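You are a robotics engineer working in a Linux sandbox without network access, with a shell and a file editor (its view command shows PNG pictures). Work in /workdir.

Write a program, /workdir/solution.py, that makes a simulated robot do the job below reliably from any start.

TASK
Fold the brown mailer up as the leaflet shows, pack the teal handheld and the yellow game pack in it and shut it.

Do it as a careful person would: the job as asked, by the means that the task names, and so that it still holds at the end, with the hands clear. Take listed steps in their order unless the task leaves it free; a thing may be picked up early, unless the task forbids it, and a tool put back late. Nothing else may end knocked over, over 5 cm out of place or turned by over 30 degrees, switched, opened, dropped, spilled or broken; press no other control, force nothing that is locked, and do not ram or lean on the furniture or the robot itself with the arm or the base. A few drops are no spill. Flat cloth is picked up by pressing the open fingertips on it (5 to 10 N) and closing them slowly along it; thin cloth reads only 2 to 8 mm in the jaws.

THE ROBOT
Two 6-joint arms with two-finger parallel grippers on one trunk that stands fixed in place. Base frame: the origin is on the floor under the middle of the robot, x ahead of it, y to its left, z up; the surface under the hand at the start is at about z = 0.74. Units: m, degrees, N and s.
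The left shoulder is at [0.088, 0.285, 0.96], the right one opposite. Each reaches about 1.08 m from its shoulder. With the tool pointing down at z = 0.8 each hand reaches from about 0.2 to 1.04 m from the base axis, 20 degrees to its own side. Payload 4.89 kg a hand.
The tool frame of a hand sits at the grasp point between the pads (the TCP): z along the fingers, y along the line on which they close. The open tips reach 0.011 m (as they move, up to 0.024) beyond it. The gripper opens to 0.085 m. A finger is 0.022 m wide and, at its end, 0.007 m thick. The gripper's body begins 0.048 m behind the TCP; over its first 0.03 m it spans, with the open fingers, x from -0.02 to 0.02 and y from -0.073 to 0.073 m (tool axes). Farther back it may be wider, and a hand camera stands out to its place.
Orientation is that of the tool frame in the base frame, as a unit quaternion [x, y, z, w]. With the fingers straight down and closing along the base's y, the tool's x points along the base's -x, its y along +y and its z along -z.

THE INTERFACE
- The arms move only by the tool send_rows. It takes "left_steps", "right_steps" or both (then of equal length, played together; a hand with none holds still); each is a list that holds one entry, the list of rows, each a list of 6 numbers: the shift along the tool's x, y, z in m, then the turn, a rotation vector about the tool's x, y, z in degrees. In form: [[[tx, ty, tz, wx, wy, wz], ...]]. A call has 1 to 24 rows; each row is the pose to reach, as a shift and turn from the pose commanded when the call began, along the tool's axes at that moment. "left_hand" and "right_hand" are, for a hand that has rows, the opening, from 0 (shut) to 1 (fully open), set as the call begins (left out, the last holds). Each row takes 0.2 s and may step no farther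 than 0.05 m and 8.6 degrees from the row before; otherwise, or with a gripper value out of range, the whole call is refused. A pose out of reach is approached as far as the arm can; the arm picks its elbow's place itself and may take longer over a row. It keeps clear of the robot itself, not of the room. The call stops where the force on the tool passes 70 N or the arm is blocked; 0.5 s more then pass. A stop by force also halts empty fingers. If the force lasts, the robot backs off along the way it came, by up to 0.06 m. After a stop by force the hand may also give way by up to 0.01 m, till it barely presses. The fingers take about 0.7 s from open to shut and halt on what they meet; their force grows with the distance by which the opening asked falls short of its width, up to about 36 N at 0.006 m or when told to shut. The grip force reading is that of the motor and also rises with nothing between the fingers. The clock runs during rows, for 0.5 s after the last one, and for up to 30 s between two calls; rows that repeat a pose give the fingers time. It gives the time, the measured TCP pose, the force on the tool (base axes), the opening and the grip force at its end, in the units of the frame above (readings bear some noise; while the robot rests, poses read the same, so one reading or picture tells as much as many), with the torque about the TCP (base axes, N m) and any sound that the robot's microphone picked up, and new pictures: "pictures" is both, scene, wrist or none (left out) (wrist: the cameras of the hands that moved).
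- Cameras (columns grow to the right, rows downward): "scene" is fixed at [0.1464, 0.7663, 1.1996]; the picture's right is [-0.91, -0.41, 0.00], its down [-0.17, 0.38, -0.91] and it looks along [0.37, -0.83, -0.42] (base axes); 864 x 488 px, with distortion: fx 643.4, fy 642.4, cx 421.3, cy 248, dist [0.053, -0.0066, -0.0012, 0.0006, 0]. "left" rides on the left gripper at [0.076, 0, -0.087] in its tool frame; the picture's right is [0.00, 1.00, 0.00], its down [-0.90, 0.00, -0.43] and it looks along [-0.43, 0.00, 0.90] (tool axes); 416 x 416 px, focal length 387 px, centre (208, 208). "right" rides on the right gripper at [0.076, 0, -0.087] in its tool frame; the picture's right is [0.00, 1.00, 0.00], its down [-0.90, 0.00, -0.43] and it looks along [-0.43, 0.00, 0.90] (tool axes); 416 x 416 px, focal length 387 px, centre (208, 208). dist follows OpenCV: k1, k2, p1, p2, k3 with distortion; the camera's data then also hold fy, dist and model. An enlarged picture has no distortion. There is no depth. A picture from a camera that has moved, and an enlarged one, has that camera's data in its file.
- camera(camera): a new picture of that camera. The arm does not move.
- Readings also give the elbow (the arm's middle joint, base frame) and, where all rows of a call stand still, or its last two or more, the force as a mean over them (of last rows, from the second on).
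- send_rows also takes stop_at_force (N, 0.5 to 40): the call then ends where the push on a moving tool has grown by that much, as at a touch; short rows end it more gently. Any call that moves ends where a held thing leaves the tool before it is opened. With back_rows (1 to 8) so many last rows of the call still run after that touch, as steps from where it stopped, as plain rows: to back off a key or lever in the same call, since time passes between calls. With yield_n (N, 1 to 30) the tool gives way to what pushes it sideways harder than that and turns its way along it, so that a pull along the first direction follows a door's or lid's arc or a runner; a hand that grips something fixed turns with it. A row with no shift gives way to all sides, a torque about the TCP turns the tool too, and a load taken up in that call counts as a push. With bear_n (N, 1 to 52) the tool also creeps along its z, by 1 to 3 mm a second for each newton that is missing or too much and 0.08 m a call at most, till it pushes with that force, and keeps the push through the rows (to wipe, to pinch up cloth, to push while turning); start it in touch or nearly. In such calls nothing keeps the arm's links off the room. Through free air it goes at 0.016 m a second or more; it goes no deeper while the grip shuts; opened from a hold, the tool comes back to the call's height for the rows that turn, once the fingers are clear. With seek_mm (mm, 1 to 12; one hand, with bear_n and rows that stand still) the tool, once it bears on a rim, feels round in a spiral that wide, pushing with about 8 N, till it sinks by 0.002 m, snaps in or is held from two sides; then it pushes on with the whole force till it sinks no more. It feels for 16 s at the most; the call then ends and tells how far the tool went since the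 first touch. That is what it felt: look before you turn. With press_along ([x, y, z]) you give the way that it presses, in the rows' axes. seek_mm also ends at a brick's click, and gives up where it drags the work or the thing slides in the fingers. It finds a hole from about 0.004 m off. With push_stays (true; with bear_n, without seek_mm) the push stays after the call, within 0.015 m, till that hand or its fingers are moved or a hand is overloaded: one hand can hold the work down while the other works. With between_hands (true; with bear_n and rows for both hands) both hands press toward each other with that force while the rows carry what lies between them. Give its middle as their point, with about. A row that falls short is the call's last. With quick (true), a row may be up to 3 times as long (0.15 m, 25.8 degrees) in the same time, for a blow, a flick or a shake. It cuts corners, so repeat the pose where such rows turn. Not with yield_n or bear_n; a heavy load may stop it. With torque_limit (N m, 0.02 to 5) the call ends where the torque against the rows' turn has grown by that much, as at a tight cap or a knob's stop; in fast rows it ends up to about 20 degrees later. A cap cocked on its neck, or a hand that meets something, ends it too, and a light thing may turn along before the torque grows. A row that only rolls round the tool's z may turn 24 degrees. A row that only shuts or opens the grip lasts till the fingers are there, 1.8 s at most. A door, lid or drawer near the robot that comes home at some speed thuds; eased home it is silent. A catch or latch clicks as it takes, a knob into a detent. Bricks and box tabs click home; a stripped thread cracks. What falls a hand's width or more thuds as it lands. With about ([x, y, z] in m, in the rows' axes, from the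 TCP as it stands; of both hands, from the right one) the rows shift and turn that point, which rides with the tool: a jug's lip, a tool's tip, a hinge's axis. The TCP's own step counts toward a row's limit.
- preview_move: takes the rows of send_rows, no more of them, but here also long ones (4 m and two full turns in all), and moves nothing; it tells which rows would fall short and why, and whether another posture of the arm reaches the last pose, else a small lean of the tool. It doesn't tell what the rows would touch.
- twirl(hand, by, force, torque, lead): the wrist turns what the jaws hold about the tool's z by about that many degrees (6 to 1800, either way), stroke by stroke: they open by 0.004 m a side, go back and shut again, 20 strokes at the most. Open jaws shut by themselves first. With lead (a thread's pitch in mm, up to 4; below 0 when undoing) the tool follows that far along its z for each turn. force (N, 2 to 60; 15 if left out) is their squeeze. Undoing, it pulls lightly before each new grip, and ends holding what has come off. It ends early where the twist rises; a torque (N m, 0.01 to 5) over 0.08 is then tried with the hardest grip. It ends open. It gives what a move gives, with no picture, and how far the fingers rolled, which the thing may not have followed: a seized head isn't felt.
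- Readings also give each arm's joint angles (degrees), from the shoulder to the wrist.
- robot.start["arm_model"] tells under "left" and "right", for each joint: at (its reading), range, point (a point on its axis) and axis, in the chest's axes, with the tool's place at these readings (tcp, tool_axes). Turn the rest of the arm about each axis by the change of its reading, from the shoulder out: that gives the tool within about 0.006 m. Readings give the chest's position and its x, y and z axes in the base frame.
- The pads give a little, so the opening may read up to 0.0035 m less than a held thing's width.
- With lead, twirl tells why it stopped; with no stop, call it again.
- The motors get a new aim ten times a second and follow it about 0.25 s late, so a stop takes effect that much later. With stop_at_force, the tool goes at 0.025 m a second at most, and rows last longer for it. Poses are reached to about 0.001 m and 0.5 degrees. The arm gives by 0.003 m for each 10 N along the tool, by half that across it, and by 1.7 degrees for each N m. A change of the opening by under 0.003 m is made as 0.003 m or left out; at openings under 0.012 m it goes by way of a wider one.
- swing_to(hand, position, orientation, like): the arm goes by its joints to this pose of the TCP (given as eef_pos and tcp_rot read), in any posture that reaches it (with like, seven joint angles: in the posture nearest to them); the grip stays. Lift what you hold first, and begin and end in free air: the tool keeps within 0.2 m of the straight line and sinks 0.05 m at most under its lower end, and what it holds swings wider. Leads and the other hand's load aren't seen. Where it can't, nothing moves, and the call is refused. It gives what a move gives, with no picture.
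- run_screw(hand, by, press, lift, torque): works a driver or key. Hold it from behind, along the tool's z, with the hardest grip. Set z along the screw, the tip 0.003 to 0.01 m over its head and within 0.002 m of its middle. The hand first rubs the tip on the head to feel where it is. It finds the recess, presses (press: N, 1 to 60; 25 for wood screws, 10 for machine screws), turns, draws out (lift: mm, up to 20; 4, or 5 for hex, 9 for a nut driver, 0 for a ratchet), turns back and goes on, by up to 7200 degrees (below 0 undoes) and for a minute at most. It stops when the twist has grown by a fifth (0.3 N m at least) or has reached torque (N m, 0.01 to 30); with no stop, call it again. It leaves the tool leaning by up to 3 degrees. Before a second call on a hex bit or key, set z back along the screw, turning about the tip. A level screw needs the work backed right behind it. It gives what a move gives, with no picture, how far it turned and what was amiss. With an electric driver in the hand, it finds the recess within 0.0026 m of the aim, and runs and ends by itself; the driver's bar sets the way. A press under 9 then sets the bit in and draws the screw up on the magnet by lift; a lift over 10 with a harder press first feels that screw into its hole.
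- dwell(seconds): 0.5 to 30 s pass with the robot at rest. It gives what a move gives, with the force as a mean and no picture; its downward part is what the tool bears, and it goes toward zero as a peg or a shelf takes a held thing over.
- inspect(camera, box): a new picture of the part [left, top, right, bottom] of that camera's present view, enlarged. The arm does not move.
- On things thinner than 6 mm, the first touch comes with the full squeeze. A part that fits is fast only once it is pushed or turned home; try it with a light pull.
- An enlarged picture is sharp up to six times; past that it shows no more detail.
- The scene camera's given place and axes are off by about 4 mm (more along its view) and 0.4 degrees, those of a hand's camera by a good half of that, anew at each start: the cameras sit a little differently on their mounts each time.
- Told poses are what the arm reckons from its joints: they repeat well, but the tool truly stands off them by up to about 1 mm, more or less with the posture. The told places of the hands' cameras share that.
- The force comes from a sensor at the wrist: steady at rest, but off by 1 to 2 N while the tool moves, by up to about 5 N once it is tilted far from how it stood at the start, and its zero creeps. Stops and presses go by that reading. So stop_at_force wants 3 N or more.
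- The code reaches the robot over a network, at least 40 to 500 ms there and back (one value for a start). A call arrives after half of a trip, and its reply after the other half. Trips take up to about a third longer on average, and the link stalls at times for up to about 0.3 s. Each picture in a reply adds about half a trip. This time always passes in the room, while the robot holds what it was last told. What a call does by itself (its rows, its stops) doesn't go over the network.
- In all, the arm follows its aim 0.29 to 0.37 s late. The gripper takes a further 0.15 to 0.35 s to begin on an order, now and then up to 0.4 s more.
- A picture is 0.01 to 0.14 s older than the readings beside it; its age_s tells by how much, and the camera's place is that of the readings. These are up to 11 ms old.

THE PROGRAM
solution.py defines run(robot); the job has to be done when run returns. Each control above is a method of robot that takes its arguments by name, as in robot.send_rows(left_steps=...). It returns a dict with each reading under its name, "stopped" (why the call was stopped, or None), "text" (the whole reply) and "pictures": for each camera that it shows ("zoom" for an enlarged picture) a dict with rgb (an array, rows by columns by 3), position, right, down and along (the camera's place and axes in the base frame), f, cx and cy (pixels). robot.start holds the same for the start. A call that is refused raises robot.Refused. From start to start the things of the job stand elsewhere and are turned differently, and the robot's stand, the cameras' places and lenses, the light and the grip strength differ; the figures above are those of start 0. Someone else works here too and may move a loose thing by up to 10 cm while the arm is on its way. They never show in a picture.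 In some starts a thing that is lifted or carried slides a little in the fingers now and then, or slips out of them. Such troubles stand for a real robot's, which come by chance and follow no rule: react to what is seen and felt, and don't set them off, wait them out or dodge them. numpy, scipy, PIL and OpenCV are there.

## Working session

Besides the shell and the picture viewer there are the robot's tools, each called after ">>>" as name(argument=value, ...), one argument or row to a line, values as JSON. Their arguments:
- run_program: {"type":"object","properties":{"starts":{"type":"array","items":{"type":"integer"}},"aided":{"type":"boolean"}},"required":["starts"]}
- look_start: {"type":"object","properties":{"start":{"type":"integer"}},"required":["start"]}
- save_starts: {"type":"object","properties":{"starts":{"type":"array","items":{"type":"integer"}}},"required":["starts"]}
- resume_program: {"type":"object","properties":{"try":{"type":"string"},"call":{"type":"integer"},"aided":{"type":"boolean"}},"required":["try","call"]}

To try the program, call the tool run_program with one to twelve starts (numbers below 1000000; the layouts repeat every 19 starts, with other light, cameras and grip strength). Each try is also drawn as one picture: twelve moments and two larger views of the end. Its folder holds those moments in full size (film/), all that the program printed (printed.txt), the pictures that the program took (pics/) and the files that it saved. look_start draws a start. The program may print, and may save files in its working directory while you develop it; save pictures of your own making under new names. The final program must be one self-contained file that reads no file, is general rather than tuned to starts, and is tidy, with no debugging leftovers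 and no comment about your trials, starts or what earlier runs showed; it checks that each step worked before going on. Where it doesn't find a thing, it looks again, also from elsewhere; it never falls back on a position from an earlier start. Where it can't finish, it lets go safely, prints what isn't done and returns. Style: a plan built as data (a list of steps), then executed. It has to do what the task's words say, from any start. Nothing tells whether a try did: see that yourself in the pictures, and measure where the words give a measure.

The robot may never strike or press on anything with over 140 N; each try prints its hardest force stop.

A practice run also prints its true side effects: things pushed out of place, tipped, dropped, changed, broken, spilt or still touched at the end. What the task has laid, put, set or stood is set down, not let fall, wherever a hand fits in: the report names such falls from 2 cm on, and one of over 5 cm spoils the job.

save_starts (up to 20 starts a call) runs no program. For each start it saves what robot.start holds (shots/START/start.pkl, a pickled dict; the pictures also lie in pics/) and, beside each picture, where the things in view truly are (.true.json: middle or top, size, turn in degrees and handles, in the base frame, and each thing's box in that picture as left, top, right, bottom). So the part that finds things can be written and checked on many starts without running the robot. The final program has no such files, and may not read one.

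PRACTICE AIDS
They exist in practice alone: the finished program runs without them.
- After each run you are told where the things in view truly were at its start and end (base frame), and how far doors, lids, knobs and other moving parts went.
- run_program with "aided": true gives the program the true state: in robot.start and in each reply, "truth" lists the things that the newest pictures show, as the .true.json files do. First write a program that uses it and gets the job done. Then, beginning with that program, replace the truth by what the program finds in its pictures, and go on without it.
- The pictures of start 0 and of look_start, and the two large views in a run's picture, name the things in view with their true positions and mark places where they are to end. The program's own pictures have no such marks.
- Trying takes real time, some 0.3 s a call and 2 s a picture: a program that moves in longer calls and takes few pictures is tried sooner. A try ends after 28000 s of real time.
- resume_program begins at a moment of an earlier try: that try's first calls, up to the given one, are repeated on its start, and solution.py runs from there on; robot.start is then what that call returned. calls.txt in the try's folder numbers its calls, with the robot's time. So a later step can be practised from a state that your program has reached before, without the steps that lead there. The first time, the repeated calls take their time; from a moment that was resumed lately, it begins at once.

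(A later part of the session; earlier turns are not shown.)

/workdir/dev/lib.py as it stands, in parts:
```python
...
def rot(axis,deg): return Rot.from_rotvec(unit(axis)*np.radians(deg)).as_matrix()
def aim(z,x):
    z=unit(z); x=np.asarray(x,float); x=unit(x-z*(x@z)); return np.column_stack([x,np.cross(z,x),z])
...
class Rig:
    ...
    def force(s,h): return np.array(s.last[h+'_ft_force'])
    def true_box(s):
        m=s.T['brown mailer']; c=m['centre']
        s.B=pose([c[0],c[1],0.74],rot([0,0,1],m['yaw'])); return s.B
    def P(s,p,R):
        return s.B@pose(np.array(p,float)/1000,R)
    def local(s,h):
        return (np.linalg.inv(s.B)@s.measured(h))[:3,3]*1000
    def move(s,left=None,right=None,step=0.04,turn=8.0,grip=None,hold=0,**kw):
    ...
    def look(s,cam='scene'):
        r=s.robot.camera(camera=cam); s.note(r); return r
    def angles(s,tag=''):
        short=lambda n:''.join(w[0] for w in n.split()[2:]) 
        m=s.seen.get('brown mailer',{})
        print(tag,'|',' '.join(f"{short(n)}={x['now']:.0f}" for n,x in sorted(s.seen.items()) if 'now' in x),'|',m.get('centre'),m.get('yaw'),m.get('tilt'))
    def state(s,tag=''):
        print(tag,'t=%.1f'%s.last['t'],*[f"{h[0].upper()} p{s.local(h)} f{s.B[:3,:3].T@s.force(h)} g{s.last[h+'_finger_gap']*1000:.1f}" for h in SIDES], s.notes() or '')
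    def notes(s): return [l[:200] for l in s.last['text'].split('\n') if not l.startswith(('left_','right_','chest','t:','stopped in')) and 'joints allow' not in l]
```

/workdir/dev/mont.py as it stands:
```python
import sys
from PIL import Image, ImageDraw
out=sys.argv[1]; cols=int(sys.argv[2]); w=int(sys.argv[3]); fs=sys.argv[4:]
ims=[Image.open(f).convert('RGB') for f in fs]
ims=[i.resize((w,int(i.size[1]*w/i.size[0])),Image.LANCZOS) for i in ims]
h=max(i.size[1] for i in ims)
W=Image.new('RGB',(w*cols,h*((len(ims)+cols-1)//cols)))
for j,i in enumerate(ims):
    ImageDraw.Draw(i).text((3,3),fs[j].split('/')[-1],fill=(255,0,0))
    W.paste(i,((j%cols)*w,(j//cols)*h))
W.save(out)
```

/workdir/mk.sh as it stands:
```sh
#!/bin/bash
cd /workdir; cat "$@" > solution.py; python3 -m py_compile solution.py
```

>>> run_program(
  starts=[7],
  aided=true,
)

```text
start 7: the program ran to its end; ended at 35 s after 19 calls; force stops 0; side effects: return box is still touched; picture: runs/004_start7/film.png
truly, at the start (base frame, m): brown mailer middle [0.386, 0.003, 0.741], turned -97.0 degrees; teal handheld middle [0.615, -0.2, 0.749], turned 21.0 degrees; brown mailer inside top [0.39, 0.002, 0.743], turned -97.0 degrees; yellow game pack middle [0.522, 0.257, 0.748], turned -34.0 degrees; brown mailer right lid wing middle [0.543, -0.123, 0.741], turned to 0.0 degrees (shut 90.0, open 0.0); brown mailer left lid wing middle [0.568, 0.088, 0.741], turned to 0.0 degrees (shut 90.0, open 0.0); brown mailer right back ear middle [0.456, -0.124, 0.741], turned to 0.0 degrees (shut 90.0, open 0.0); brown mailer left back ear middle [0.484, 0.109, 0.741], turned to 0.0 degrees (shut 90.0, open 0.0); brown mailer right inner wall middle [0.363, -0.187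, 0.741], turned to 0.0 degrees (shut 90.0, open 0.0); brown mailer right wall top middle [0.367, -0.155, 0.741], turned to 0.0 degrees (shut 90.0, open 0.0); brown mailer right outer wall middle [0.371, -0.122, 0.741], turned to -0.0 degrees (shut 90.0, open 0.0); brown mailer lid middle [0.555, -0.018, 0.741], turned to -0.0 degrees (shut 90.0, open 0.0); brown mailer left inner wall middle [0.408, 0.192, 0.741], turned to 0.0 degrees (shut 90.0, open 0.0); brown mailer back wall middle [0.471, -0.008, 0.741], turned to -0.0 degrees (shut 90.0, open 0.0); brown mailer left wall top middle [0.405, 0.16, 0.741], turned to 0.0 degrees (shut 90.0, open 0.0); yellow cloth middle [0.64, -0.414, 0.756], its own corners [[0.615, -0.345, 0.741], [0.564, -0.428, 0.741], [0.694, -0.533, 0.741], [0.734, -0.355, 0.741]], 34% lying open
truly, at the end (base frame, m): brown mailer middle [0.386, 0.005, 0.741], turned -97.0 degrees; teal handheld middle [0.615, -0.2, 0.749], turned 21.0 degrees; yellow game pack middle [0.522, 0.257, 0.748], turned -34.0 degrees; brown mailer front wall middle [0.301, 0.016, 0.742], turned to 0.0 degrees (shut 90.0, open 0.0); brown mailer back wall middle [0.472, -0.005, 0.741], turned to -0.0 degrees (shut 90.0, open 0.0); brown mailer right inner wall middle [0.363, -0.184, 0.741], turned to 0.0 degrees (shut 90.0, open 0.0); brown mailer left front ear middle [0.317, 0.132, 0.742], turned to 0.0 degrees (shut 90.0, open 0.0); brown mailer left back ear middle [0.485, 0.111, 0.742], turned to 0.0 degrees (shut 90.0, open 0.0); brown mailer right wall top middle [0.367, -0.152, 0.741], turned to -0.0 degrees (shut 90.0, open 0.0); brown mailer right outer wall middle [0.371, -0.119, 0.741], turned to 0.0 degrees (shut 90.0, open 0.0); brown mailer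 lid middle [0.556, -0.015, 0.741], turned to 0.0 degrees (shut 90.0, open 0.0); brown mailer left lid wing middle [0.569, 0.09, 0.742], turned to 0.0 degrees (shut 90.0, open 0.0); brown mailer right back ear middle [0.456, -0.122, 0.742], turned to 0.0 degrees (shut 90.0, open 0.0); brown mailer right front ear middle [0.288, -0.101, 0.742], turned to -0.0 degrees (shut 90.0, open 0.0); brown mailer right lid wing middle [0.544, -0.121, 0.741], turned to 0.0 degrees (shut 90.0, open 0.0); brown mailer tuck flap middle [0.636, -0.025, 0.741], turned to -0.0 degrees (shut 90.0, open 0.0)
truly, parts that move: brown mailer right lid wing turns from 90 (shut) to 0 (open) degrees: 0 at the start, 0 to 0 on the way, 0 at the end; brown mailer left lid wing turns from 90 (shut) to 0 (open) degrees: 0 at the start, 0 to 0 on the way, 0 at the end; brown mailer right back ear turns from 90 (shut) to 0 (open) degrees: 0 at the start, 0 to 0 on the way, 0 at the end; brown mailer left back ear turns from 90 (shut) to 0 (open) degrees: 0 at the start, 0 to 0 on the way, 0 at the end; brown mailer right inner wall turns from 90 (shut) to 0 (open) degrees: 0 at the start, 0 to 0 on the way, 0 at the end; brown mailer right wall top turns from 90 (shut) to 0 (open) degrees: 0 at the start, 0 to 0 on the way, -0 at the end; brown mailer right outer wall turns from 90 (shut) to 0 (open) degrees: -0 at the start, -0 to -0 on the way, 0 at the end; brown mailer lid turns from 90 (shut) to 0 (open) degrees: -0 at the start, -0 to -0 on the way, 0 at the end
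f[-0.7  0.   3.2] g0.0 R p[228.1   0.9  23.9] f[-0.1 -0.3  0.3] g0.0 
STOPPED: stopped in row 7 (right hand): the force on the tool changed by as muc
 t=12.8 L p[-50.8  -0.3  26.3] f[-1.9 -0.4  1.6] g0.0 R p[223.6   0.7  23.8] f[0.  0.5 0.3] g0.0 
 t=13.8 L p[-50.7  -0.3  26.3] f[-1.1 -0.5  1. ] g0.0 R p[222.6  -0.4  24.8] f[ 0.3 -0.1  0.5] g0.0 
 | bw=-0 fw=0 lbe=0 liw=-0 llw=0 low=0 l=0 rbe=0 rfe=0 riw=0 rlw=-0 row=0 rwt=-0 | [0.386, 0.005, 0.742] -97.0 0
 t=15.1 L p[-50.7  -0.3  26.3] f[-1.3 -0.7  1. ] g0.0 R p[222.4  -0.2  26.8] f[-0.   0.1  0.2] g0.0 
 | bw=-0 fw=0 lbe=0 liw=-0 llw=0 low=0 l=0 rbe=0 rfe=0 riw=0 rlw=-0 row=0 rwt=-0 | [0.386, 0.005, 0.741] -97.0 0
 t=16.3 L p[-50.7  -0.3  26.3] f[-1.3 -0.3  0.8] g0.0 R p[222.7  -0.3  29.8] f[ 0.1  0.  -0.2] g0.0 
 | bw=-0 fw=0 lbe=0 liw=-0 llw=0 low=0 l=0 rbe=0 rfe=-0 riw=0 rlw=0 row=0 rwt=-0 | [0.386, 0.005, 0.741] -97.0 0
 t=17.9 L p[-50.7  -0.3  26.3] f[-1.4 -0.3  0.9] g0.0 R p[222.5  -0.2  35. ] f[-0.2 -0.3 -0.8] g0.0 
 | bw=-0 fw=0 lbe=0 liw=-0 llw=0 low=0 l=0 rbe=0 rfe=-0 riw=0 rlw=0 row=0 rwt=-0 | [0.386, 0.005, 0.741] -97.0 0
 t=20.0 L p[-50.7  -0.3  26.3] f[-1.3 -0.2  0.9] g0.0 R p[221.6  -0.3  44.2] f[ 0.1 -0.2 -0.3] g0.0 
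 | bw=-0 fw=0 lbe=0 liw=-0 llw=0 low=0 l=0 rbe=0 rfe=-0 riw=0 rlw=0 row=0 rwt=-0 | [0.386, 0.005, 0.741] -97.0 0
 t=21.3 L p[-50.7  -0.3  26.3] f[-1.  -0.5  0.9] g0.0 R p[206.3  -0.2  50. ] f[ 0.4 -0.6  0. ] g0.0 
 | bw=-0 fw=0 lbe=0 lfe=0 liw=-0 llw=0 l=0 rbe=0 rfe=-0 riw=0 rlw=0 row=0 rwt=-0 | [0.386, 0.005, 0.741] -97.0 0
 t=22.6 L p[-50.7  -0.3  26.3] f[-1.2 -0.2  0.8] g0.0 R p[199.1   0.4  67.6] f[ 0.1  0.1 -0.4] g0.0 
 | bw=-0 fw=0 lbe=0 lfe=0 llw=0 low=0 l=0 rbe=0 rfe=-0 riw=0 rlw=0 row=0 rwt=-0 | [0.386, 0.005, 0.741] -97.0 0
 t=24.1 L p[-50.7  -0.3  26.3] f[-1.3 -0.2  0.8] g0.0 R p[181.1  -0.3  90. ] f[ 0.  -0.4 -0.4] g0.0 
 | bw=-0 fw=0 lbe=0 lfe=0 liw=-0 low=0 lwt=-0 l=0 rbe=0 rfe=-0 riw=0 row=0 rwt=-0 | [0.386, 0.005, 0.741] -97.0 0
 t=25.6 L p[-50.7  -0.3  26.3] f[-1.2 -0.2  0.7] g0.0 R p[158.5  -0.8 107.9] f[ 0.4  0.1 -0.1] g0.0 
 | bw=-0 fw=0 lbe=0 lfe=0 liw=-0 low=0 lwt=-0 l=0 rbe=0 rfe=-0 riw=0 row=0 rwt=-0 | [0.386, 0.005, 0.741] -97.0 0
 t=28.7 L p[-50.7  -0.3  26.3] f[-1.3 -0.3  1. ] g0.0 R p[260.4  -0.2  84.2] f[-0.5 -0.7  0.3] g0.0 
 | bw=-0 fw=0 lbe=0 lfe=0 llw=0 l=0 rbe=0 rfe=-0 riw=0 rlw=0 row=0 rwt=-0 tf=-0 | [0.386, 0.005, 0.741] -97.0 0
 | bw=-0 fw=0 lbe=0 lfe=0 llw=0 l=0 rbe=0 rfe=-0 riw=0 rlw=0 row=0 rwt=-0 tf=-0 | [0.386, 0.005, 0.741] -97.0 0
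```

```bash
cd /workdir; d=$(ls -d runs/* | tail -1); cat $d/printed.txt; cp $d/film.png tmp/film.png
```

```text
 t=4.4 L p[-50.1  -0.2  33.5] f[-1.1  0.4  0.6] g0.0 R p[235.6  -0.3  36. ] f[-0.6 -0.1  0.3] g0.0 
STOPPED: stopped in row 6 (left hand): the force on the tool changed by as much
 t=6.2 L p[-50.2  -0.4  26. ] f[-1.  -0.3  1.4] g0.0 R p[235.7  -0.1  36. ] f[-0.6  0.2  0.2] g0.0 
 t=7.2 L p[-50.4  -0.2  25.1] f[-1.5 -2.3  9.8] g0.0 R p[235.6  -0.2  36.1] f[-0.9  0.5  0.2] g0.0 
STOPPED: stopped in row 8 (right hand): the force on the tool changed by as muc
 t=9.7 L p[-50.5  -0.2  26.1] f[-0.8  0.   3. ] g0.0 R p[235.7  -0.8  23.7] f[-0.2 -0.2  0.9] g0.0 
 t=10.6 L p[-50.5  -0.2  26.1] f[-0.7  0.   3.2] g0.0 R p[228.1   0.9  23.9] f[-0.1 -0.3  0.3] g0.0 
STOPPED: stopped in row 7 (right hand): the force on the tool changed by as muc
 t=12.8 L p[-50.8  -0.3  26.3] f[-1.9 -0.4  1.6] g0.0 R p[223.6   0.7  23.8] f[0.  0.5 0.3] g0.0 
 t=13.8 L p[-50.7  -0.3  26.3] f[-1.1 -0.5  1. ] g0.0 R p[222.6  -0.4  24.8] f[ 0.3 -0.1  0.5] g0.0 
 | bw=-0 fw=0 lbe=0 liw=-0 llw=0 low=0 l=0 rbe=0 rfe=0 riw=0 rlw=-0 row=0 rwt=-0 | [0.386, 0.005, 0.742] -97.0 0
 t=15.1 L p[-50.7  -0.3  26.3] f[-1.3 -0.7  1. ] g0.0 R p[222.4  -0.2  26.8] f[-0.   0.1  0.2] g0.0 
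 | bw=-0 fw=0 lbe=0 liw=-0 llw=0 low=0 l=0 rbe=0 rfe=0 riw=0 rlw=-0 row=0 rwt=-0 | [0.386, 0.005, 0.741] -97.0 0
 t=16.3 L p[-50.7  -0.3  26.3] f[-1.3 -0.3  0.8] g0.0 R p[222.7  -0.3  29.8] f[ 0.1  0.  -0.2] g0.0 
 | bw=-0 fw=0 lbe=0 liw=-0 llw=0 low=0 l=0 rbe=0 rfe=-0 riw=0 rlw=0 row=0 rwt=-0 | [0.386, 0.005, 0.741] -97.0 0
 t=17.9 L p[-50.7  -0.3  26.3] f[-1.4 -0.3  0.9] g0.0 R p[222.5  -0.2  35. ] f[-0.2 -0.3 -0.8] g0.0 
 | bw=-0 fw=0 lbe=0 liw=-0 llw=0 low=0 l=0 rbe=0 rfe=-0 riw=0 rlw=0 row=0 rwt=-0 | [0.386, 0.005, 0.741] -97.0 0
 t=20.0 L p[-50.7  -0.3  26.3] f[-1.3 -0.2  0.9] g0.0 R p[221.6  -0.3  44.2] f[ 0.1 -0.2 -0.3] g0.0 
 | bw=-0 fw=0 lbe=0 liw=-0 llw=0 low=0 l=0 rbe=0 rfe=-0 riw=0 rlw=0 row=0 rwt=-0 | [0.386, 0.005, 0.741] -97.0 0
 t=21.3 L p[-50.7  -0.3  26.3] f[-1.  -0.5  0.9] g0.0 R p[206.3  -0.2  50. ] f[ 0.4 -0.6  0. ] g0.0 
 | bw=-0 fw=0 lbe=0 lfe=0 liw=-0 llw=0 l=0 rbe=0 rfe=-0 riw=0 rlw=0 row=0 rwt=-0 | [0.386, 0.005, 0.741] -97.0 0
 t=22.6 L p[-50.7  -0.3  26.3] f[-1.2 -0.2  0.8] g0.0 R p[199.1   0.4  67.6] f[ 0.1  0.1 -0.4] g0.0 
 | bw=-0 fw=0 lbe=0 lfe=0 llw=0 low=0 l=0 rbe=0 rfe=-0 riw=0 rlw=0 row=0 rwt=-0 | [0.386, 0.005, 0.741] -97.0 0
 t=24.1 L p[-50.7  -0.3  26.3] f[-1.3 -0.2  0.8] g0.0 R p[181.1  -0.3  90. ] f[ 0.  -0.4 -0.4] g0.0 
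 | bw=-0 fw=0 lbe=0 lfe=0 liw=-0 low=0 lwt=-0 l=0 rbe=0 rfe=-0 riw=0 row=0 rwt=-0 | [0.386, 0.005, 0.741] -97.0 0
 t=25.6 L p[-50.7  -0.3  26.3] f[-1.2 -0.2  0.7] g0.0 R p[158.5  -0.8 107.9] f[ 0.4  0.1 -0.1] g0.0 
 | bw=-0 fw=0 lbe=0 lfe=0 liw=-0 low=0 lwt=-0 l=0 rbe=0 rfe=-0 riw=0 row=0 rwt=-0 | [0.386, 0.005, 0.741] -97.0 0
 t=28.7 L p[-50.7  -0.3  26.3] f[-1.3 -0.3  1. ] g0.0 R p[260.4  -0.2  84.2] f[-0.5 -0.7  0.3] g0.0 
 | bw=-0 fw=0 lbe=0 lfe=0 llw=0 l=0 rbe=0 rfe=-0 riw=0 rlw=0 row=0 rwt=-0 tf=-0 | [0.386, 0.005, 0.741] -97.0 0
 | bw=-0 fw=0 lbe=0 lfe=0 llw=0 l=0 rbe=0 rfe=-0 riw=0 rlw=0 row=0 rwt=-0 tf=-0 | [0.386, 0.005, 0.741] -97.0 0
```

View /workdir/tmp/film.png

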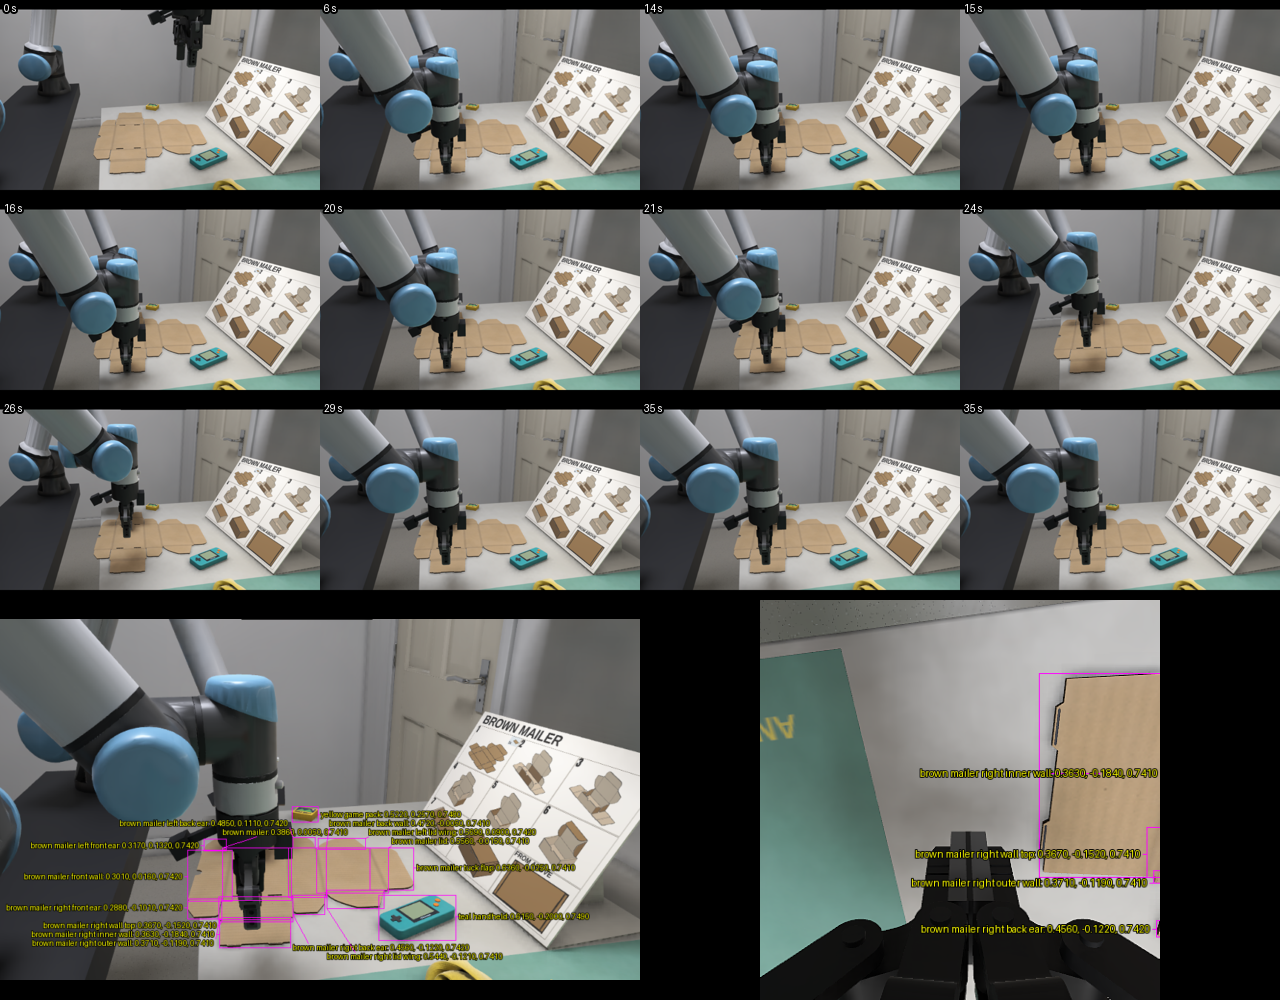

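```bash
cd /workdir; cat > dev/e2.py <<'E'
def run(robot):
    g=Rig(robot); g.true_box()
    D=aim([0,0,-1],[0,-1,0])
    def tip(p,R): return g.P(np.array(p,float)-R[:,2]*24,R)
    L=rot([0,1,0],-25)@D
    g.move(left=tip([-40,0,60],L),right=tip([235,0,60],D),grip={'left':0,'right':0},hold=2)
    g.move(left=tip([-40,0,9],L),right=tip([235,0,6],D)); g.state()
    down=list(map(float,g.cmd['left'][:3,:3].T@[0,0,-1]))
    g.move(left=g.cmd['left'],hold=3,bear_n=20,push_stays=True,press_along=down); g.state()
    g.move(right=tip([235,0,-3],D),step=0.002,stop_at_force=4); g.state()
    z=g.local('right')[2]-24+0.8
    g.move(right=tip([228,0,z],D)); g.state()
    g.move(right=tip([218,0,z],D),step=0.001,stop_at_force=4); g.state()
    u=g.local('right')[0]
    for du,dz in [(-1.0,0),(-1.2,2),(-1.3,5),(-1.6,10),(-3,20)]:
        g.move(right=tip([u+du,0,z+dz],D),step=0.002,pictures='scene'); g.state(); g.angles()
    for a in [20,30,45,60]:
        r=110
        g.move(right=tip([96+7+r*np.cos(np.radians(a)),0,r*np.sin(np.radians(a))-12],D),step=0.01,pictures='scene'); g.state(); g.angles()
    g.move(right=tip([260,0,60],D),step=0.01,pictures='scene'); g.state(); g.angles()
    robot.dwell(seconds=5); g.look(); g.angles()
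E
./mk.sh dev/lib.py dev/e2.py; cat > last.sh <<'E'
#!/bin/bash
cd /workdir; d=$(ls -d runs/* | sort -V | tail -1); echo $d; cat $d/printed.txt | cut -c1-${1:-220}; cp $d/film.png tmp/film.png
E
chmod +x last.sh
```

```text
(no output)
```

>>> run_program(
  starts=[7],
  aided=true,
)

```text
start 7: the program ran to its end; ended at 33 s after 18 calls; force stops 0; side effects: return box is still touched; picture: runs/005_start7/film.png
truly, at the start (base frame, m): brown mailer middle [0.386, 0.003, 0.741], turned -97.0 degrees; teal handheld middle [0.615, -0.2, 0.749], turned 21.0 degrees; brown mailer inside top [0.39, 0.002, 0.743], turned -97.0 degrees; yellow game pack middle [0.522, 0.257, 0.748], turned -34.0 degrees; brown mailer right lid wing middle [0.543, -0.123, 0.741], turned to 0.0 degrees (shut 90.0, open 0.0); brown mailer left lid wing middle [0.568, 0.088, 0.741], turned to 0.0 degrees (shut 90.0, open 0.0); brown mailer right back ear middle [0.456, -0.124, 0.741], turned to 0.0 degrees (shut 90.0, open 0.0); brown mailer left back ear middle [0.484, 0.109, 0.741], turned to 0.0 degrees (shut 90.0, open 0.0); brown mailer right inner wall middle [0.363, -0.187, 0.741], turned to 0.0 degrees (shut 90.0, open 0.0); brown mailer right wall top middle [0.367, -0.155, 0.741], turned to 0.0 degrees (shut 90.0, open 0.0); brown mailer right outer wall middle [0.371, -0.122, 0.741], turned to -0.0 degrees (shut 90.0, open 0.0); brown mailer lid middle [0.555, -0.018, 0.741], turned to -0.0 degrees (shut 90.0, open 0.0); brown mailer left inner wall middle [0.408, 0.192, 0.741], turned to 0.0 degrees (shut 90.0, open 0.0); brown mailer back wall middle [0.471, -0.008, 0.741], turned to -0.0 degrees (shut 90.0, open 0.0); brown mailer left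 wall top middle [0.405, 0.16, 0.741], turned to 0.0 degrees (shut 90.0, open 0.0); yellow cloth middle [0.64, -0.414, 0.756], its own corners [[0.615, -0.345, 0.741], [0.564, -0.428, 0.741], [0.694, -0.533, 0.741], [0.734, -0.355, 0.741]], 34% lying open
truly, at the end (base frame, m): brown mailer middle [0.386, 0.003, 0.741], turned -97.0 degrees; teal handheld middle [0.615, -0.2, 0.749], turned 21.0 degrees; yellow game pack middle [0.522, 0.257, 0.748], turned -34.0 degrees; brown mailer front wall middle [0.301, 0.013, 0.742], turned to 0.0 degrees (shut 90.0, open 0.0); brown mailer back wall middle [0.471, -0.008, 0.741], turned to 0.0 degrees (shut 90.0, open 0.0); brown mailer right inner wall middle [0.363, -0.187, 0.742], turned to -0.0 degrees (shut 90.0, open 0.0); brown mailer left back ear middle [0.484, 0.109, 0.742], turned to 0.0 degrees (shut 90.0, open 0.0); brown mailer left front ear middle [0.316, 0.129, 0.742], turned to 0.0 degrees (shut 90.0, open 0.0); brown mailer right wall top middle [0.367, -0.155, 0.742], turned to -0.0 degrees (shut 90.0, open 0.0); brown mailer right outer wall middle [0.371, -0.122, 0.742], turned to 0.0 degrees (shut 90.0, open 0.0); brown mailer lid middle [0.555, -0.018, 0.742], turned to -0.0 degrees (shut 90.0, open 0.0); brown mailer left lid wing middle [0.568, 0.087, 0.741], turned to 0.0 degrees (shut 90.0, open 0.0); brown mailer right back ear middle [0.456, -0.124, 0.742], turned to 0.0 degrees (shut 90.0, open 0.0); brown mailer right front ear middle [0.288, -0.104, 0.742], turned to 0.0 degrees (shut 90.0, open 0.0); brown mailer right lid wing middle [0.543, -0.123, 0.742], turned to -0.0 degrees (shut 90.0, open 0.0); brown mailer tuck flap middle [0.635, -0.028, 0.742], turned to -0.0 degrees (shut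 90.0, open 0.0)
truly, parts that move: brown mailer right lid wing turns from 90 (shut) to 0 (open) degrees: 0 at the start, 0 to 0 on the way, -0 at the end; brown mailer left lid wing turns from 90 (shut) to 0 (open) degrees: 0 at the start, 0 to 0 on the way, 0 at the end; brown mailer right back ear turns from 90 (shut) to 0 (open) degrees: 0 at the start, 0 to 0 on the way, 0 at the end; brown mailer left back ear turns from 90 (shut) to 0 (open) degrees: 0 at the start, 0 to 0 on the way, 0 at the end; brown mailer right inner wall turns from 90 (shut) to 0 (open) degrees: 0 at the start, 0 to 0 on the way, -0 at the end; brown mailer right wall top turns from 90 (shut) to 0 (open) degrees: 0 at the start, 0 to 0 on the way, -0 at the end; brown mailer right outer wall turns from 90 (shut) to 0 (open) degrees: -0 at the start, -0 to -0 on the way, 0 at the end; brown mailer lid turns from 90 (shut) to 0 (open) degrees: -0 at the start, -0 to -0 on the way, -0 at the end
 -4.1 19.7] g0.0 R p[227.8  -0.3  23.9] f[0.1 0.  0.6] g0.0 
STOPPED: stopped in row 6 (right hand): the force on the tool changed by as muc
 t=10.7 L p[-50.6  -0.4  24.6] f[-2.4 -4.  20.3] g0.0 R p[223.9   0.4  25.8] f[-1.2 -0.6  4.1] g0.0 
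 t=11.7 L p[-50.6  -0.4  24.6] f[-2.4 -3.9 20. ] g0.0 R p[223.7   0.7  25.4] f[ 0.7 -1.4  7.5] g0.0 
 | bw=0 fw=0 lbe=0 liw=-0 llw=0 low=0 l=-0 rbe=0 rfe=0 riw=-0 rlw=-0 row=0 rwt=-0 | [0.386, 0.003, 0.741] -97.0 0
 t=13.0 L p[-50.6  -0.4  24.6] f[-2.8 -4.2 20.1] g0.0 R p[223.7   0.7  25.9] f[ 0.6 -0.8  4.1] g0.0 
 | bw=0 fw=0 lbe=0 liw=-0 llw=0 low=0 l=-0 rbe=0 rfe=0 riw=-0 rlw=-0 row=0 rwt=-0 | [0.386, 0.003, 0.741] -97.0 0
 t=14.3 L p[-50.6  -0.4  24.6] f[-2.6 -4.1 20.4] g0.0 R p[223.6   0.2  28. ] f[-0.1  0.3  0.3] g0.0 
 | bw=0 fw=0 lbe=0 liw=-0 llw=0 low=0 l=-0 rbe=0 rfe=0 riw=-0 rlw=-0 row=0 rwt=-0 | [0.386, 0.003, 0.741] -97.0 0
 t=15.8 L p[-50.6  -0.4  24.6] f[-2.6 -4.1 20. ] g0.0 R p[222.8  -0.4  32.7] f[ 0.4 -0.2  0.1] g0.0 
 | bw=0 fw=0 lbe=0 liw=-0 llw=0 low=0 l=-0 rbe=0 rfe=0 riw=-0 rlw=-0 row=0 rwt=-0 | [0.386, 0.003, 0.741] -97.0 0
 t=17.9 L p[-50.5  -0.3  24.6] f[-2.3 -3.9 20.2] g0.0 R p[221.2   0.3  42.9] f[ 0.   0.  -0.3] g0.0 
 | bw=0 fw=0 lbe=0 liw=-0 llw=0 low=0 l=-0 rbe=0 rfe=0 riw=-0 rlw=-0 row=0 rwt=-0 | [0.386, 0.003, 0.741] -97.0 0
 t=19.2 L p[-50.5  -0.3  24.6] f[-2.7 -3.9 20.1] g0.0 R p[206.8   0.2  48.5] f[0.5 0.1 0.1] g0.0 
 | bw=0 fw=0 lbe=0 lfe=0 liw=-0 llw=0 l=-0 rbe=0 rfe=0 riw=-0 rlw=-0 row=0 rwt=-0 | [0.386, 0.003, 0.741] -97.0 0
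 t=20.5 L p[-50.5  -0.3  24.6] f[-2.3 -3.4 19.7] g0.0 R p[198.6  -0.2  65.5] f[-0.1  0.3 -0.1] g0.0 
 | bw=0 fw=0 lbe=0 lfe=0 llw=0 low=0 l=-0 rbe=0 rfe=0 riw=-0 rlw=-0 row=0 rwt=-0 | [0.386, 0.003, 0.741] -97.0 0
 t=22.1 L p[-50.5  -0.3  24.6] f[-2.9 -3.8 20. ] g0.0 R p[180.8   0.   88.5] f[-0.1 -0.5 -0.1] g0.0 
 | bw=0 fw=0 lbe=0 lfe=0 liw=-0 low=0 lwt=-0 l=-0 rbe=0 rfe=0 riw=-0 row=0 rwt=-0 | [0.386, 0.003, 0.741] -97.0 0
 t=23.5 L p[-50.5  -0.3  24.6] f[-2.6 -3.7 19.9] g0.0 R p[158.7  -0.4 105.5] f[-0.3  0.2 -0.1] g0.0 
 | bw=0 fw=0 lbe=0 lfe=0 liw=-0 low=0 lwt=-0 l=-0 rbe=0 rfe=0 riw=-0 row=0 rwt=-0 | [0.386, 0.003, 0.741] -97.0 0
 t=26.6 L p[-50.6  -0.2  24.6] f[-2.9 -3.6 20.1] g0.0 R p[260.3   0.   82.2] f[-0.7 -0.1  0.2] g0.0 
 | bw=0 fw=0 lbe=0 lfe=0 llw=0 l=-0 rbe=0 rfe=0 riw=-0 rlw=-0 row=0 rwt=-0 tf=-0 | [0.386, 0.003, 0.741] -97.0 0
 | bw=0 fw=0 lbe=0 lfe=0 llw=0 l=-0 rbe=0 rfe=0 riw=-0 rlw=-0 row=0 rwt=-0 tf=-0 | [0.386, 0.003, 0.741] -97.0 0
```

```bash
cd /workdir; ./last.sh | head -16
```

```text
runs/005_start7
 t=4.4 L p[-50.5  -0.2  30.6] f[-0.8  0.6  0.5] g0.0 R p[235.3  -0.   29.8] f[-0.3  0.3  0.3] g0.0 
 t=6.0 L p[-50.6  -0.5  24.7] f[-2.5 -3.7 17.8] g0.0 R p[235.1  -0.5  29.6] f[-0.4  0.2  0.4] g0.0 
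STOPPED: stopped in row 5 (right hand): the force on the tool changed by as muc
 t=7.7 L p[-50.6  -0.4  24.6] f[-2.8 -4.1 20. ] g0.0 R p[235.1  -0.6  23.7] f[-0.2 -0.   0.6] g0.0 
 t=8.7 L p[-50.6  -0.4  24.6] f[-2.6 -4.1 19.7] g0.0 R p[227.8  -0.3  23.9] f[0.1 0.  0.6] g0.0 
STOPPED: stopped in row 6 (right hand): the force on the tool changed by as muc
 t=10.7 L p[-50.6  -0.4  24.6] f[-2.4 -4.  20.3] g0.0 R p[223.9   0.4  25.8] f[-1.2 -0.6  4.1] g0.0 
 t=11.7 L p[-50.6  -0.4  24.6] f[-2.4 -3.9 20. ] g0.0 R p[223.7   0.7  25.4] f[ 0.7 -1.4  7.5] g0.0 
 | bw=0 fw=0 lbe=0 liw=-0 llw=0 low=0 l=-0 rbe=0 rfe=0 riw=-0 rlw=-0 row=0 rwt=-0 | [0.386, 0.003, 0.741] -97.0 0
 t=13.0 L p[-50.6  -0.4  24.6] f[-2.8 -4.2 20.1] g0.0 R p[223.7   0.7  25.9] f[ 0.6 -0.8  4.1] g0.0 
 | bw=0 fw=0 lbe=0 liw=-0 llw=0 low=0 l=-0 rbe=0 rfe=0 riw=-0 rlw=-0 row=0 rwt=-0 | [0.386, 0.003, 0.741] -97.0 0
 t=14.3 L p[-50.6  -0.4  24.6] f[-2.6 -4.1 20.4] g0.0 R p[223.6   0.2  28. ] f[-0.1  0.3  0.3] g0.0 
 | bw=0 fw=0 lbe=0 liw=-0 llw=0 low=0 l=-0 rbe=0 rfe=0 riw=-0 rlw=-0 row=0 rwt=-0 | [0.386, 0.003, 0.741] -97.0 0
 t=15.8 L p[-50.6  -0.4  24.6] f[-2.6 -4.1 20. ] g0.0 R p[222.8  -0.4  32.7] f[ 0.4 -0.2  0.1] g0.0 
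 | bw=0 fw=0 lbe=0 liw=-0 llw=0 low=0 l=-0 rbe=0 rfe=0 riw=-0 rlw=-0 row=0 rwt=-0 | [0.386, 0.003, 0.741] -97.0 0
```

```bash
cd /workdir; cat > dev/e3.py <<'E'
def run(robot):
    g=Rig(robot); g.true_box()
    D=aim([0,0,-1],[0,-1,0])
    # left camera looks level along +u
    H=aim([1,0,0],[0,0,1])@rot([0,1,0],25.4)
    c=np.array([76,0,-87.])
    Lp=g.P(np.array([-230,0,150])-H@c,H)
    g.move(left=Lp,right=g.P([60,0,120],D@rot([0,0,1],90)),grip={'right':0},hold=3); g.state()
    def shots(full=False):
        if full: g.look('left')
        robot.inspect(camera='left',box=[168,228,248,308])
    shots(True)
    g.move(grip={'right':40},hold=4); g.state(); shots(True)
    g.move(grip={'right':85},hold=4); g.state(); g.look('left')
    g.move(right=g.P([60,0,120],D),grip={'right':0},hold=3); g.state(); shots(True)
    g.move(right=g.P([60,0,120],D@rot([0,0,1],45)),grip={'right':30},hold=3); g.state(); shots(True)
E
./mk.sh dev/lib.py dev/e3.py
```

```text
(no output)
```

>>> run_program(
  starts=[7],
  aided=true,
)

```text
start 7: the program ran to its end; ended at 18 s after 14 calls; force stops 0; side effects: none; picture: runs/006_start7/film.png
truly, at the start (base frame, m): brown mailer middle [0.386, 0.003, 0.741], turned -97.0 degrees; teal handheld middle [0.615, -0.2, 0.749], turned 21.0 degrees; brown mailer inside top [0.39, 0.002, 0.743], turned -97.0 degrees; yellow game pack middle [0.522, 0.257, 0.748], turned -34.0 degrees; brown mailer right lid wing middle [0.543, -0.123, 0.741], turned to 0.0 degrees (shut 90.0, open 0.0); brown mailer left lid wing middle [0.568, 0.088, 0.741], turned to 0.0 degrees (shut 90.0, open 0.0); brown mailer right back ear middle [0.456, -0.124, 0.741], turned to 0.0 degrees (shut 90.0, open 0.0); brown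 mailer left back ear middle [0.484, 0.109, 0.741], turned to 0.0 degrees (shut 90.0, open 0.0); brown mailer right inner wall middle [0.363, -0.187, 0.741], turned to 0.0 degrees (shut 90.0, open 0.0); brown mailer right wall top middle [0.367, -0.155, 0.741], turned to 0.0 degrees (shut 90.0, open 0.0); brown mailer right outer wall middle [0.371, -0.122, 0.741], turned to -0.0 degrees (shut 90.0, open 0.0); brown mailer lid middle [0.555, -0.018, 0.741], turned to -0.0 degrees (shut 90.0, open 0.0); brown mailer left inner wall middle [0.408, 0.192, 0.741], turned to 0.0 degrees (shut 90.0, open 0.0); brown mailer back wall middle [0.471, -0.008, 0.741], turned to -0.0 degrees (shut 90.0, open 0.0); brown mailer left wall top middle [0.405, 0.16, 0.741], turned to 0.0 degrees (shut 90.0, open 0.0); yellow cloth middle [0.64, -0.414, 0.756], its own corners [[0.615, -0.345, 0.741], [0.564, -0.428, 0.741], [0.694, -0.533, 0.741], [0.734, -0.355, 0.741]], 34% lying open
truly, at the end (base frame, m): brown mailer middle [0.386, 0.003, 0.741], turned -97.0 degrees; teal handheld middle [0.615, -0.2, 0.749], turned 21.0 degrees; brown mailer inside top [0.39, 0.002, 0.743], turned -97.0 degrees; yellow game pack middle [0.522, 0.257, 0.748], turned -34.0 degrees; brown mailer left outer wall middle [0.401, 0.127, 0.741], turned to -0.0 degrees (shut 90.0, open 0.0); brown mailer left wall top middle [0.405, 0.16, 0.741], turned to 0.0 degrees (shut 90.0, open 0.0); brown mailer right outer wall middle [0.371, -0.122, 0.741], turned to -0.0 degrees (shut 90.0, open 0.0); brown mailer left inner wall middle [0.408, 0.192, 0.741], turned to 0.0 degrees (shut 90.0, open 0.0); brown mailer left back ear middle [0.484, 0.109, 0.741], turned to 0.0 degrees (shut 90.0, open 0.0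); brown mailer left front ear middle [0.316, 0.129, 0.741], turned to -0.0 degrees (shut 90.0, open 0.0); brown mailer right wall top middle [0.367, -0.155, 0.741], turned to 0.0 degrees (shut 90.0, open 0.0); brown mailer right back ear middle [0.456, -0.124, 0.741], turned to 0.0 degrees (shut 90.0, open 0.0); brown mailer back wall middle [0.471, -0.008, 0.741], turned to -0.0 degrees (shut 90.0, open 0.0); brown mailer right front ear middle [0.288, -0.104, 0.741], turned to -0.0 degrees (shut 90.0, open 0.0); brown mailer front wall middle [0.301, 0.013, 0.741], turned to 0.0 degrees (shut 90.0, open 0.0); brown mailer right inner wall middle [0.363, -0.187, 0.741], turned to 0.0 degrees (shut 90.0, open 0.0)
truly, parts that move: brown mailer right lid wing turns from 90 (shut) to 0 (open) degrees: 0 at the start, 0 to 0 on the way, 0 at the end; brown mailer left lid wing turns from 90 (shut) to 0 (open) degrees: 0 at the start, 0 to 0 on the way, 0 at the end; brown mailer right back ear turns from 90 (shut) to 0 (open) degrees: 0 at the start, 0 to 0 on the way, 0 at the end; brown mailer left back ear turns from 90 (shut) to 0 (open) degrees: 0 at the start, 0 to 0 on the way, 0 at the end; brown mailer right inner wall turns from 90 (shut) to 0 (open) degrees: 0 at the start, 0 to 0 on the way, 0 at the end; brown mailer right wall top turns from 90 (shut) to 0 (open) degrees: 0 at the start, 0 to 0 on the way, 0 at the end; brown mailer right outer wall turns from 90 (shut) to 0 (open) degrees: -0 at the start, -0 to -0 on the way, -0 at the end; brown mailer lid turns from 90 (shut) to 0 (open) degrees: -0 at the start, -0 to -0 on the way, -0 at the end
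STOPPED: stopped in row 19 (left hand): the arm was blocked (hand on something 
 t=4.3 L p[-120.8    5.   124.3] f[-3.6  1.1  2.3] g85.2 R p[ 61.5   1.9 122.6] f[-0.5  0.  -0.3] g0.0 ['the left wrist leant on something, up to 40 N', 'stops so far: 1']
 t=7.3 L p[-121.2    5.2  124.3] f[-3.7  1.2  2.2] g85.2 R p[ 61.6   2.  122.6] f[-0.7 -0.3 -0.2] g40.1 ['stops so far: 1']
 t=10.4 L p[-121.2    5.2  124.3] f[-3.6  0.9  2.3] g85.2 R p[ 61.6   2.  122.6] f[-0.5  0.  -0.3] g85.2 ['stops so far: 1']
 t=14.5 L p[-121.2    5.2  124.4] f[-3.6  0.9  2.2] g85.2 R p[ 59.7   0.9 120.1] f[-0.5  0.   0.3] g0.0 ['stops so far: 1']
 t=17.6 L p[-121.2    5.2  124.3] f[-3.7  0.8  2.2] g85.2 R p[ 59.6   0.9 120.2] f[0.1 0.  0.1] g30.0 ['stops so far: 1']
```

```bash
cd /workdir; ./last.sh | head -16; d=$(ls -d runs/* | sort -V | tail -1); python3 dev/mont.py tmp/a.png 3 520 $(ls $d/pics/*.png | grep -v 000_)
```

```text
runs/006_start7
STOPPED: stopped in row 19 (left hand): the arm was blocked (hand on something 
 t=4.3 L p[-120.8    5.   124.3] f[-3.6  1.1  2.3] g85.2 R p[ 61.5   1.9 122.6] f[-0.5  0.  -0.3] g0.0 ['the left wrist leant on something, up to 40 N', 'stops so far: 1']
 t=7.3 L p[-121.2    5.2  124.3] f[-3.7  1.2  2.2] g85.2 R p[ 61.6   2.  122.6] f[-0.7 -0.3 -0.2] g40.1 ['stops so far: 1']
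 t=10.4 L p[-121.2    5.2  124.3] f[-3.6  0.9  2.3] g85.2 R p[ 61.6   2.  122.6] f[-0.5  0.  -0.3] g85.2 ['stops so far: 1']
 t=14.5 L p[-121.2    5.2  124.4] f[-3.6  0.9  2.2] g85.2 R p[ 59.7   0.9 120.1] f[-0.5  0.   0.3] g0.0 ['stops so far: 1']
 t=17.6 L p[-121.2    5.2  124.3] f[-3.7  0.8  2.2] g85.2 R p[ 59.6   0.9 120.2] f[0.1 0.  0.1] g30.0 ['stops so far: 1']
```

View /workdir/tmp/a.png

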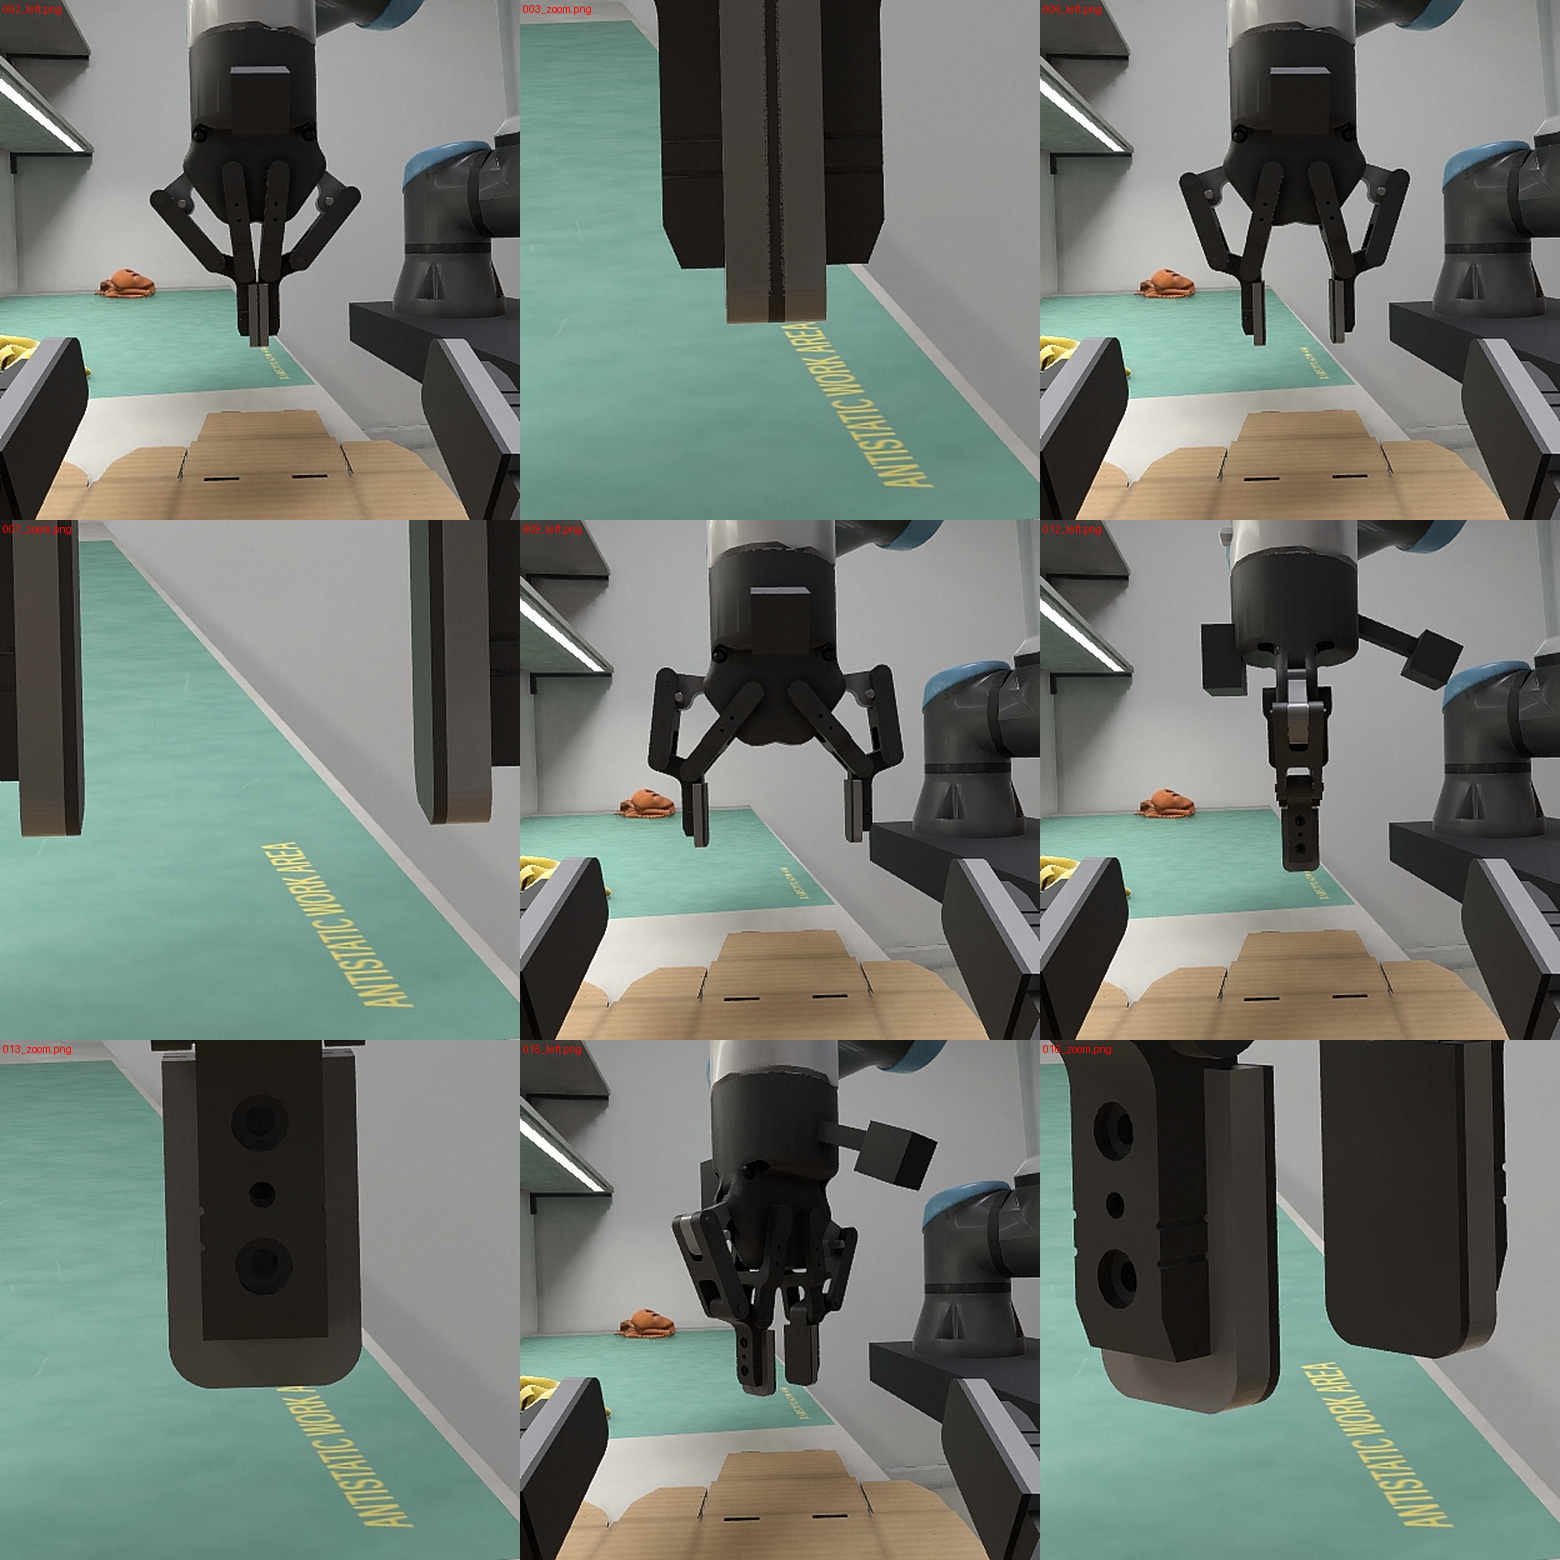

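```bash
cd /workdir; cat > dev/e2.py <<'E'
def run(robot):
    g=Rig(robot); g.true_box()
    D=aim([0,0,-1],[0,-1,0])
    def tip(p,R,l=24): return g.P(np.array(p,float)-R[:,2]*l,R)
    L=rot([0,1,0],-25)@D
    g.move(left=tip([-40,0,60],L),right=tip([235,0,60],D),grip={'left':0,'right':0},hold=2)
    g.move(left=tip([-40,0,9],L),right=tip([235,0,6],D))
    down=list(map(float,g.cmd['left'][:3,:3].T@[0,0,-1]))
    g.move(left=g.cmd['left'],hold=3,bear_n=25,push_stays=True,press_along=down)
    def st(tag): print(tag,g.local('right'),g.B[:3,:3].T@g.force('right'),g.last['right_finger_gap'],g.notes() or '')
    for name,R,op,off,l in [('outer',D,0,7.5,24),('side',D@rot([0,0,1],90),0,11,24),('pad',rot([0,1,0],6)@D,40,0,0)]:
        if name=='pad':
            def T(u,z): return g.P(np.array([u,0,z])-R@np.array([0,-20,21.5]),R)
        else:
            def T(u,z): return tip([u+off,0,z],R,l)
        g.move(right=T(228,30),grip={'right':op},hold=3)
        g.move(right=T(222,2)); st(name+' above')
        for z in (1,0,-1): g.move(right=T(222,z),step=0.002); st(f'z{z}')
        for u in (220,219,218,217,216): g.move(right=T(u,-0.5),step=0.002); st(f'u{u}')
        for z in (1,3,6,10,16): g.move(right=T(216-z*z/120,z),step=0.002); st(f'up{z}')
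        g.look(); g.angles()
        g.move(right=T(228,30))
E
./mk.sh dev/lib.py dev/e2.py
```

```text
(no output)
```

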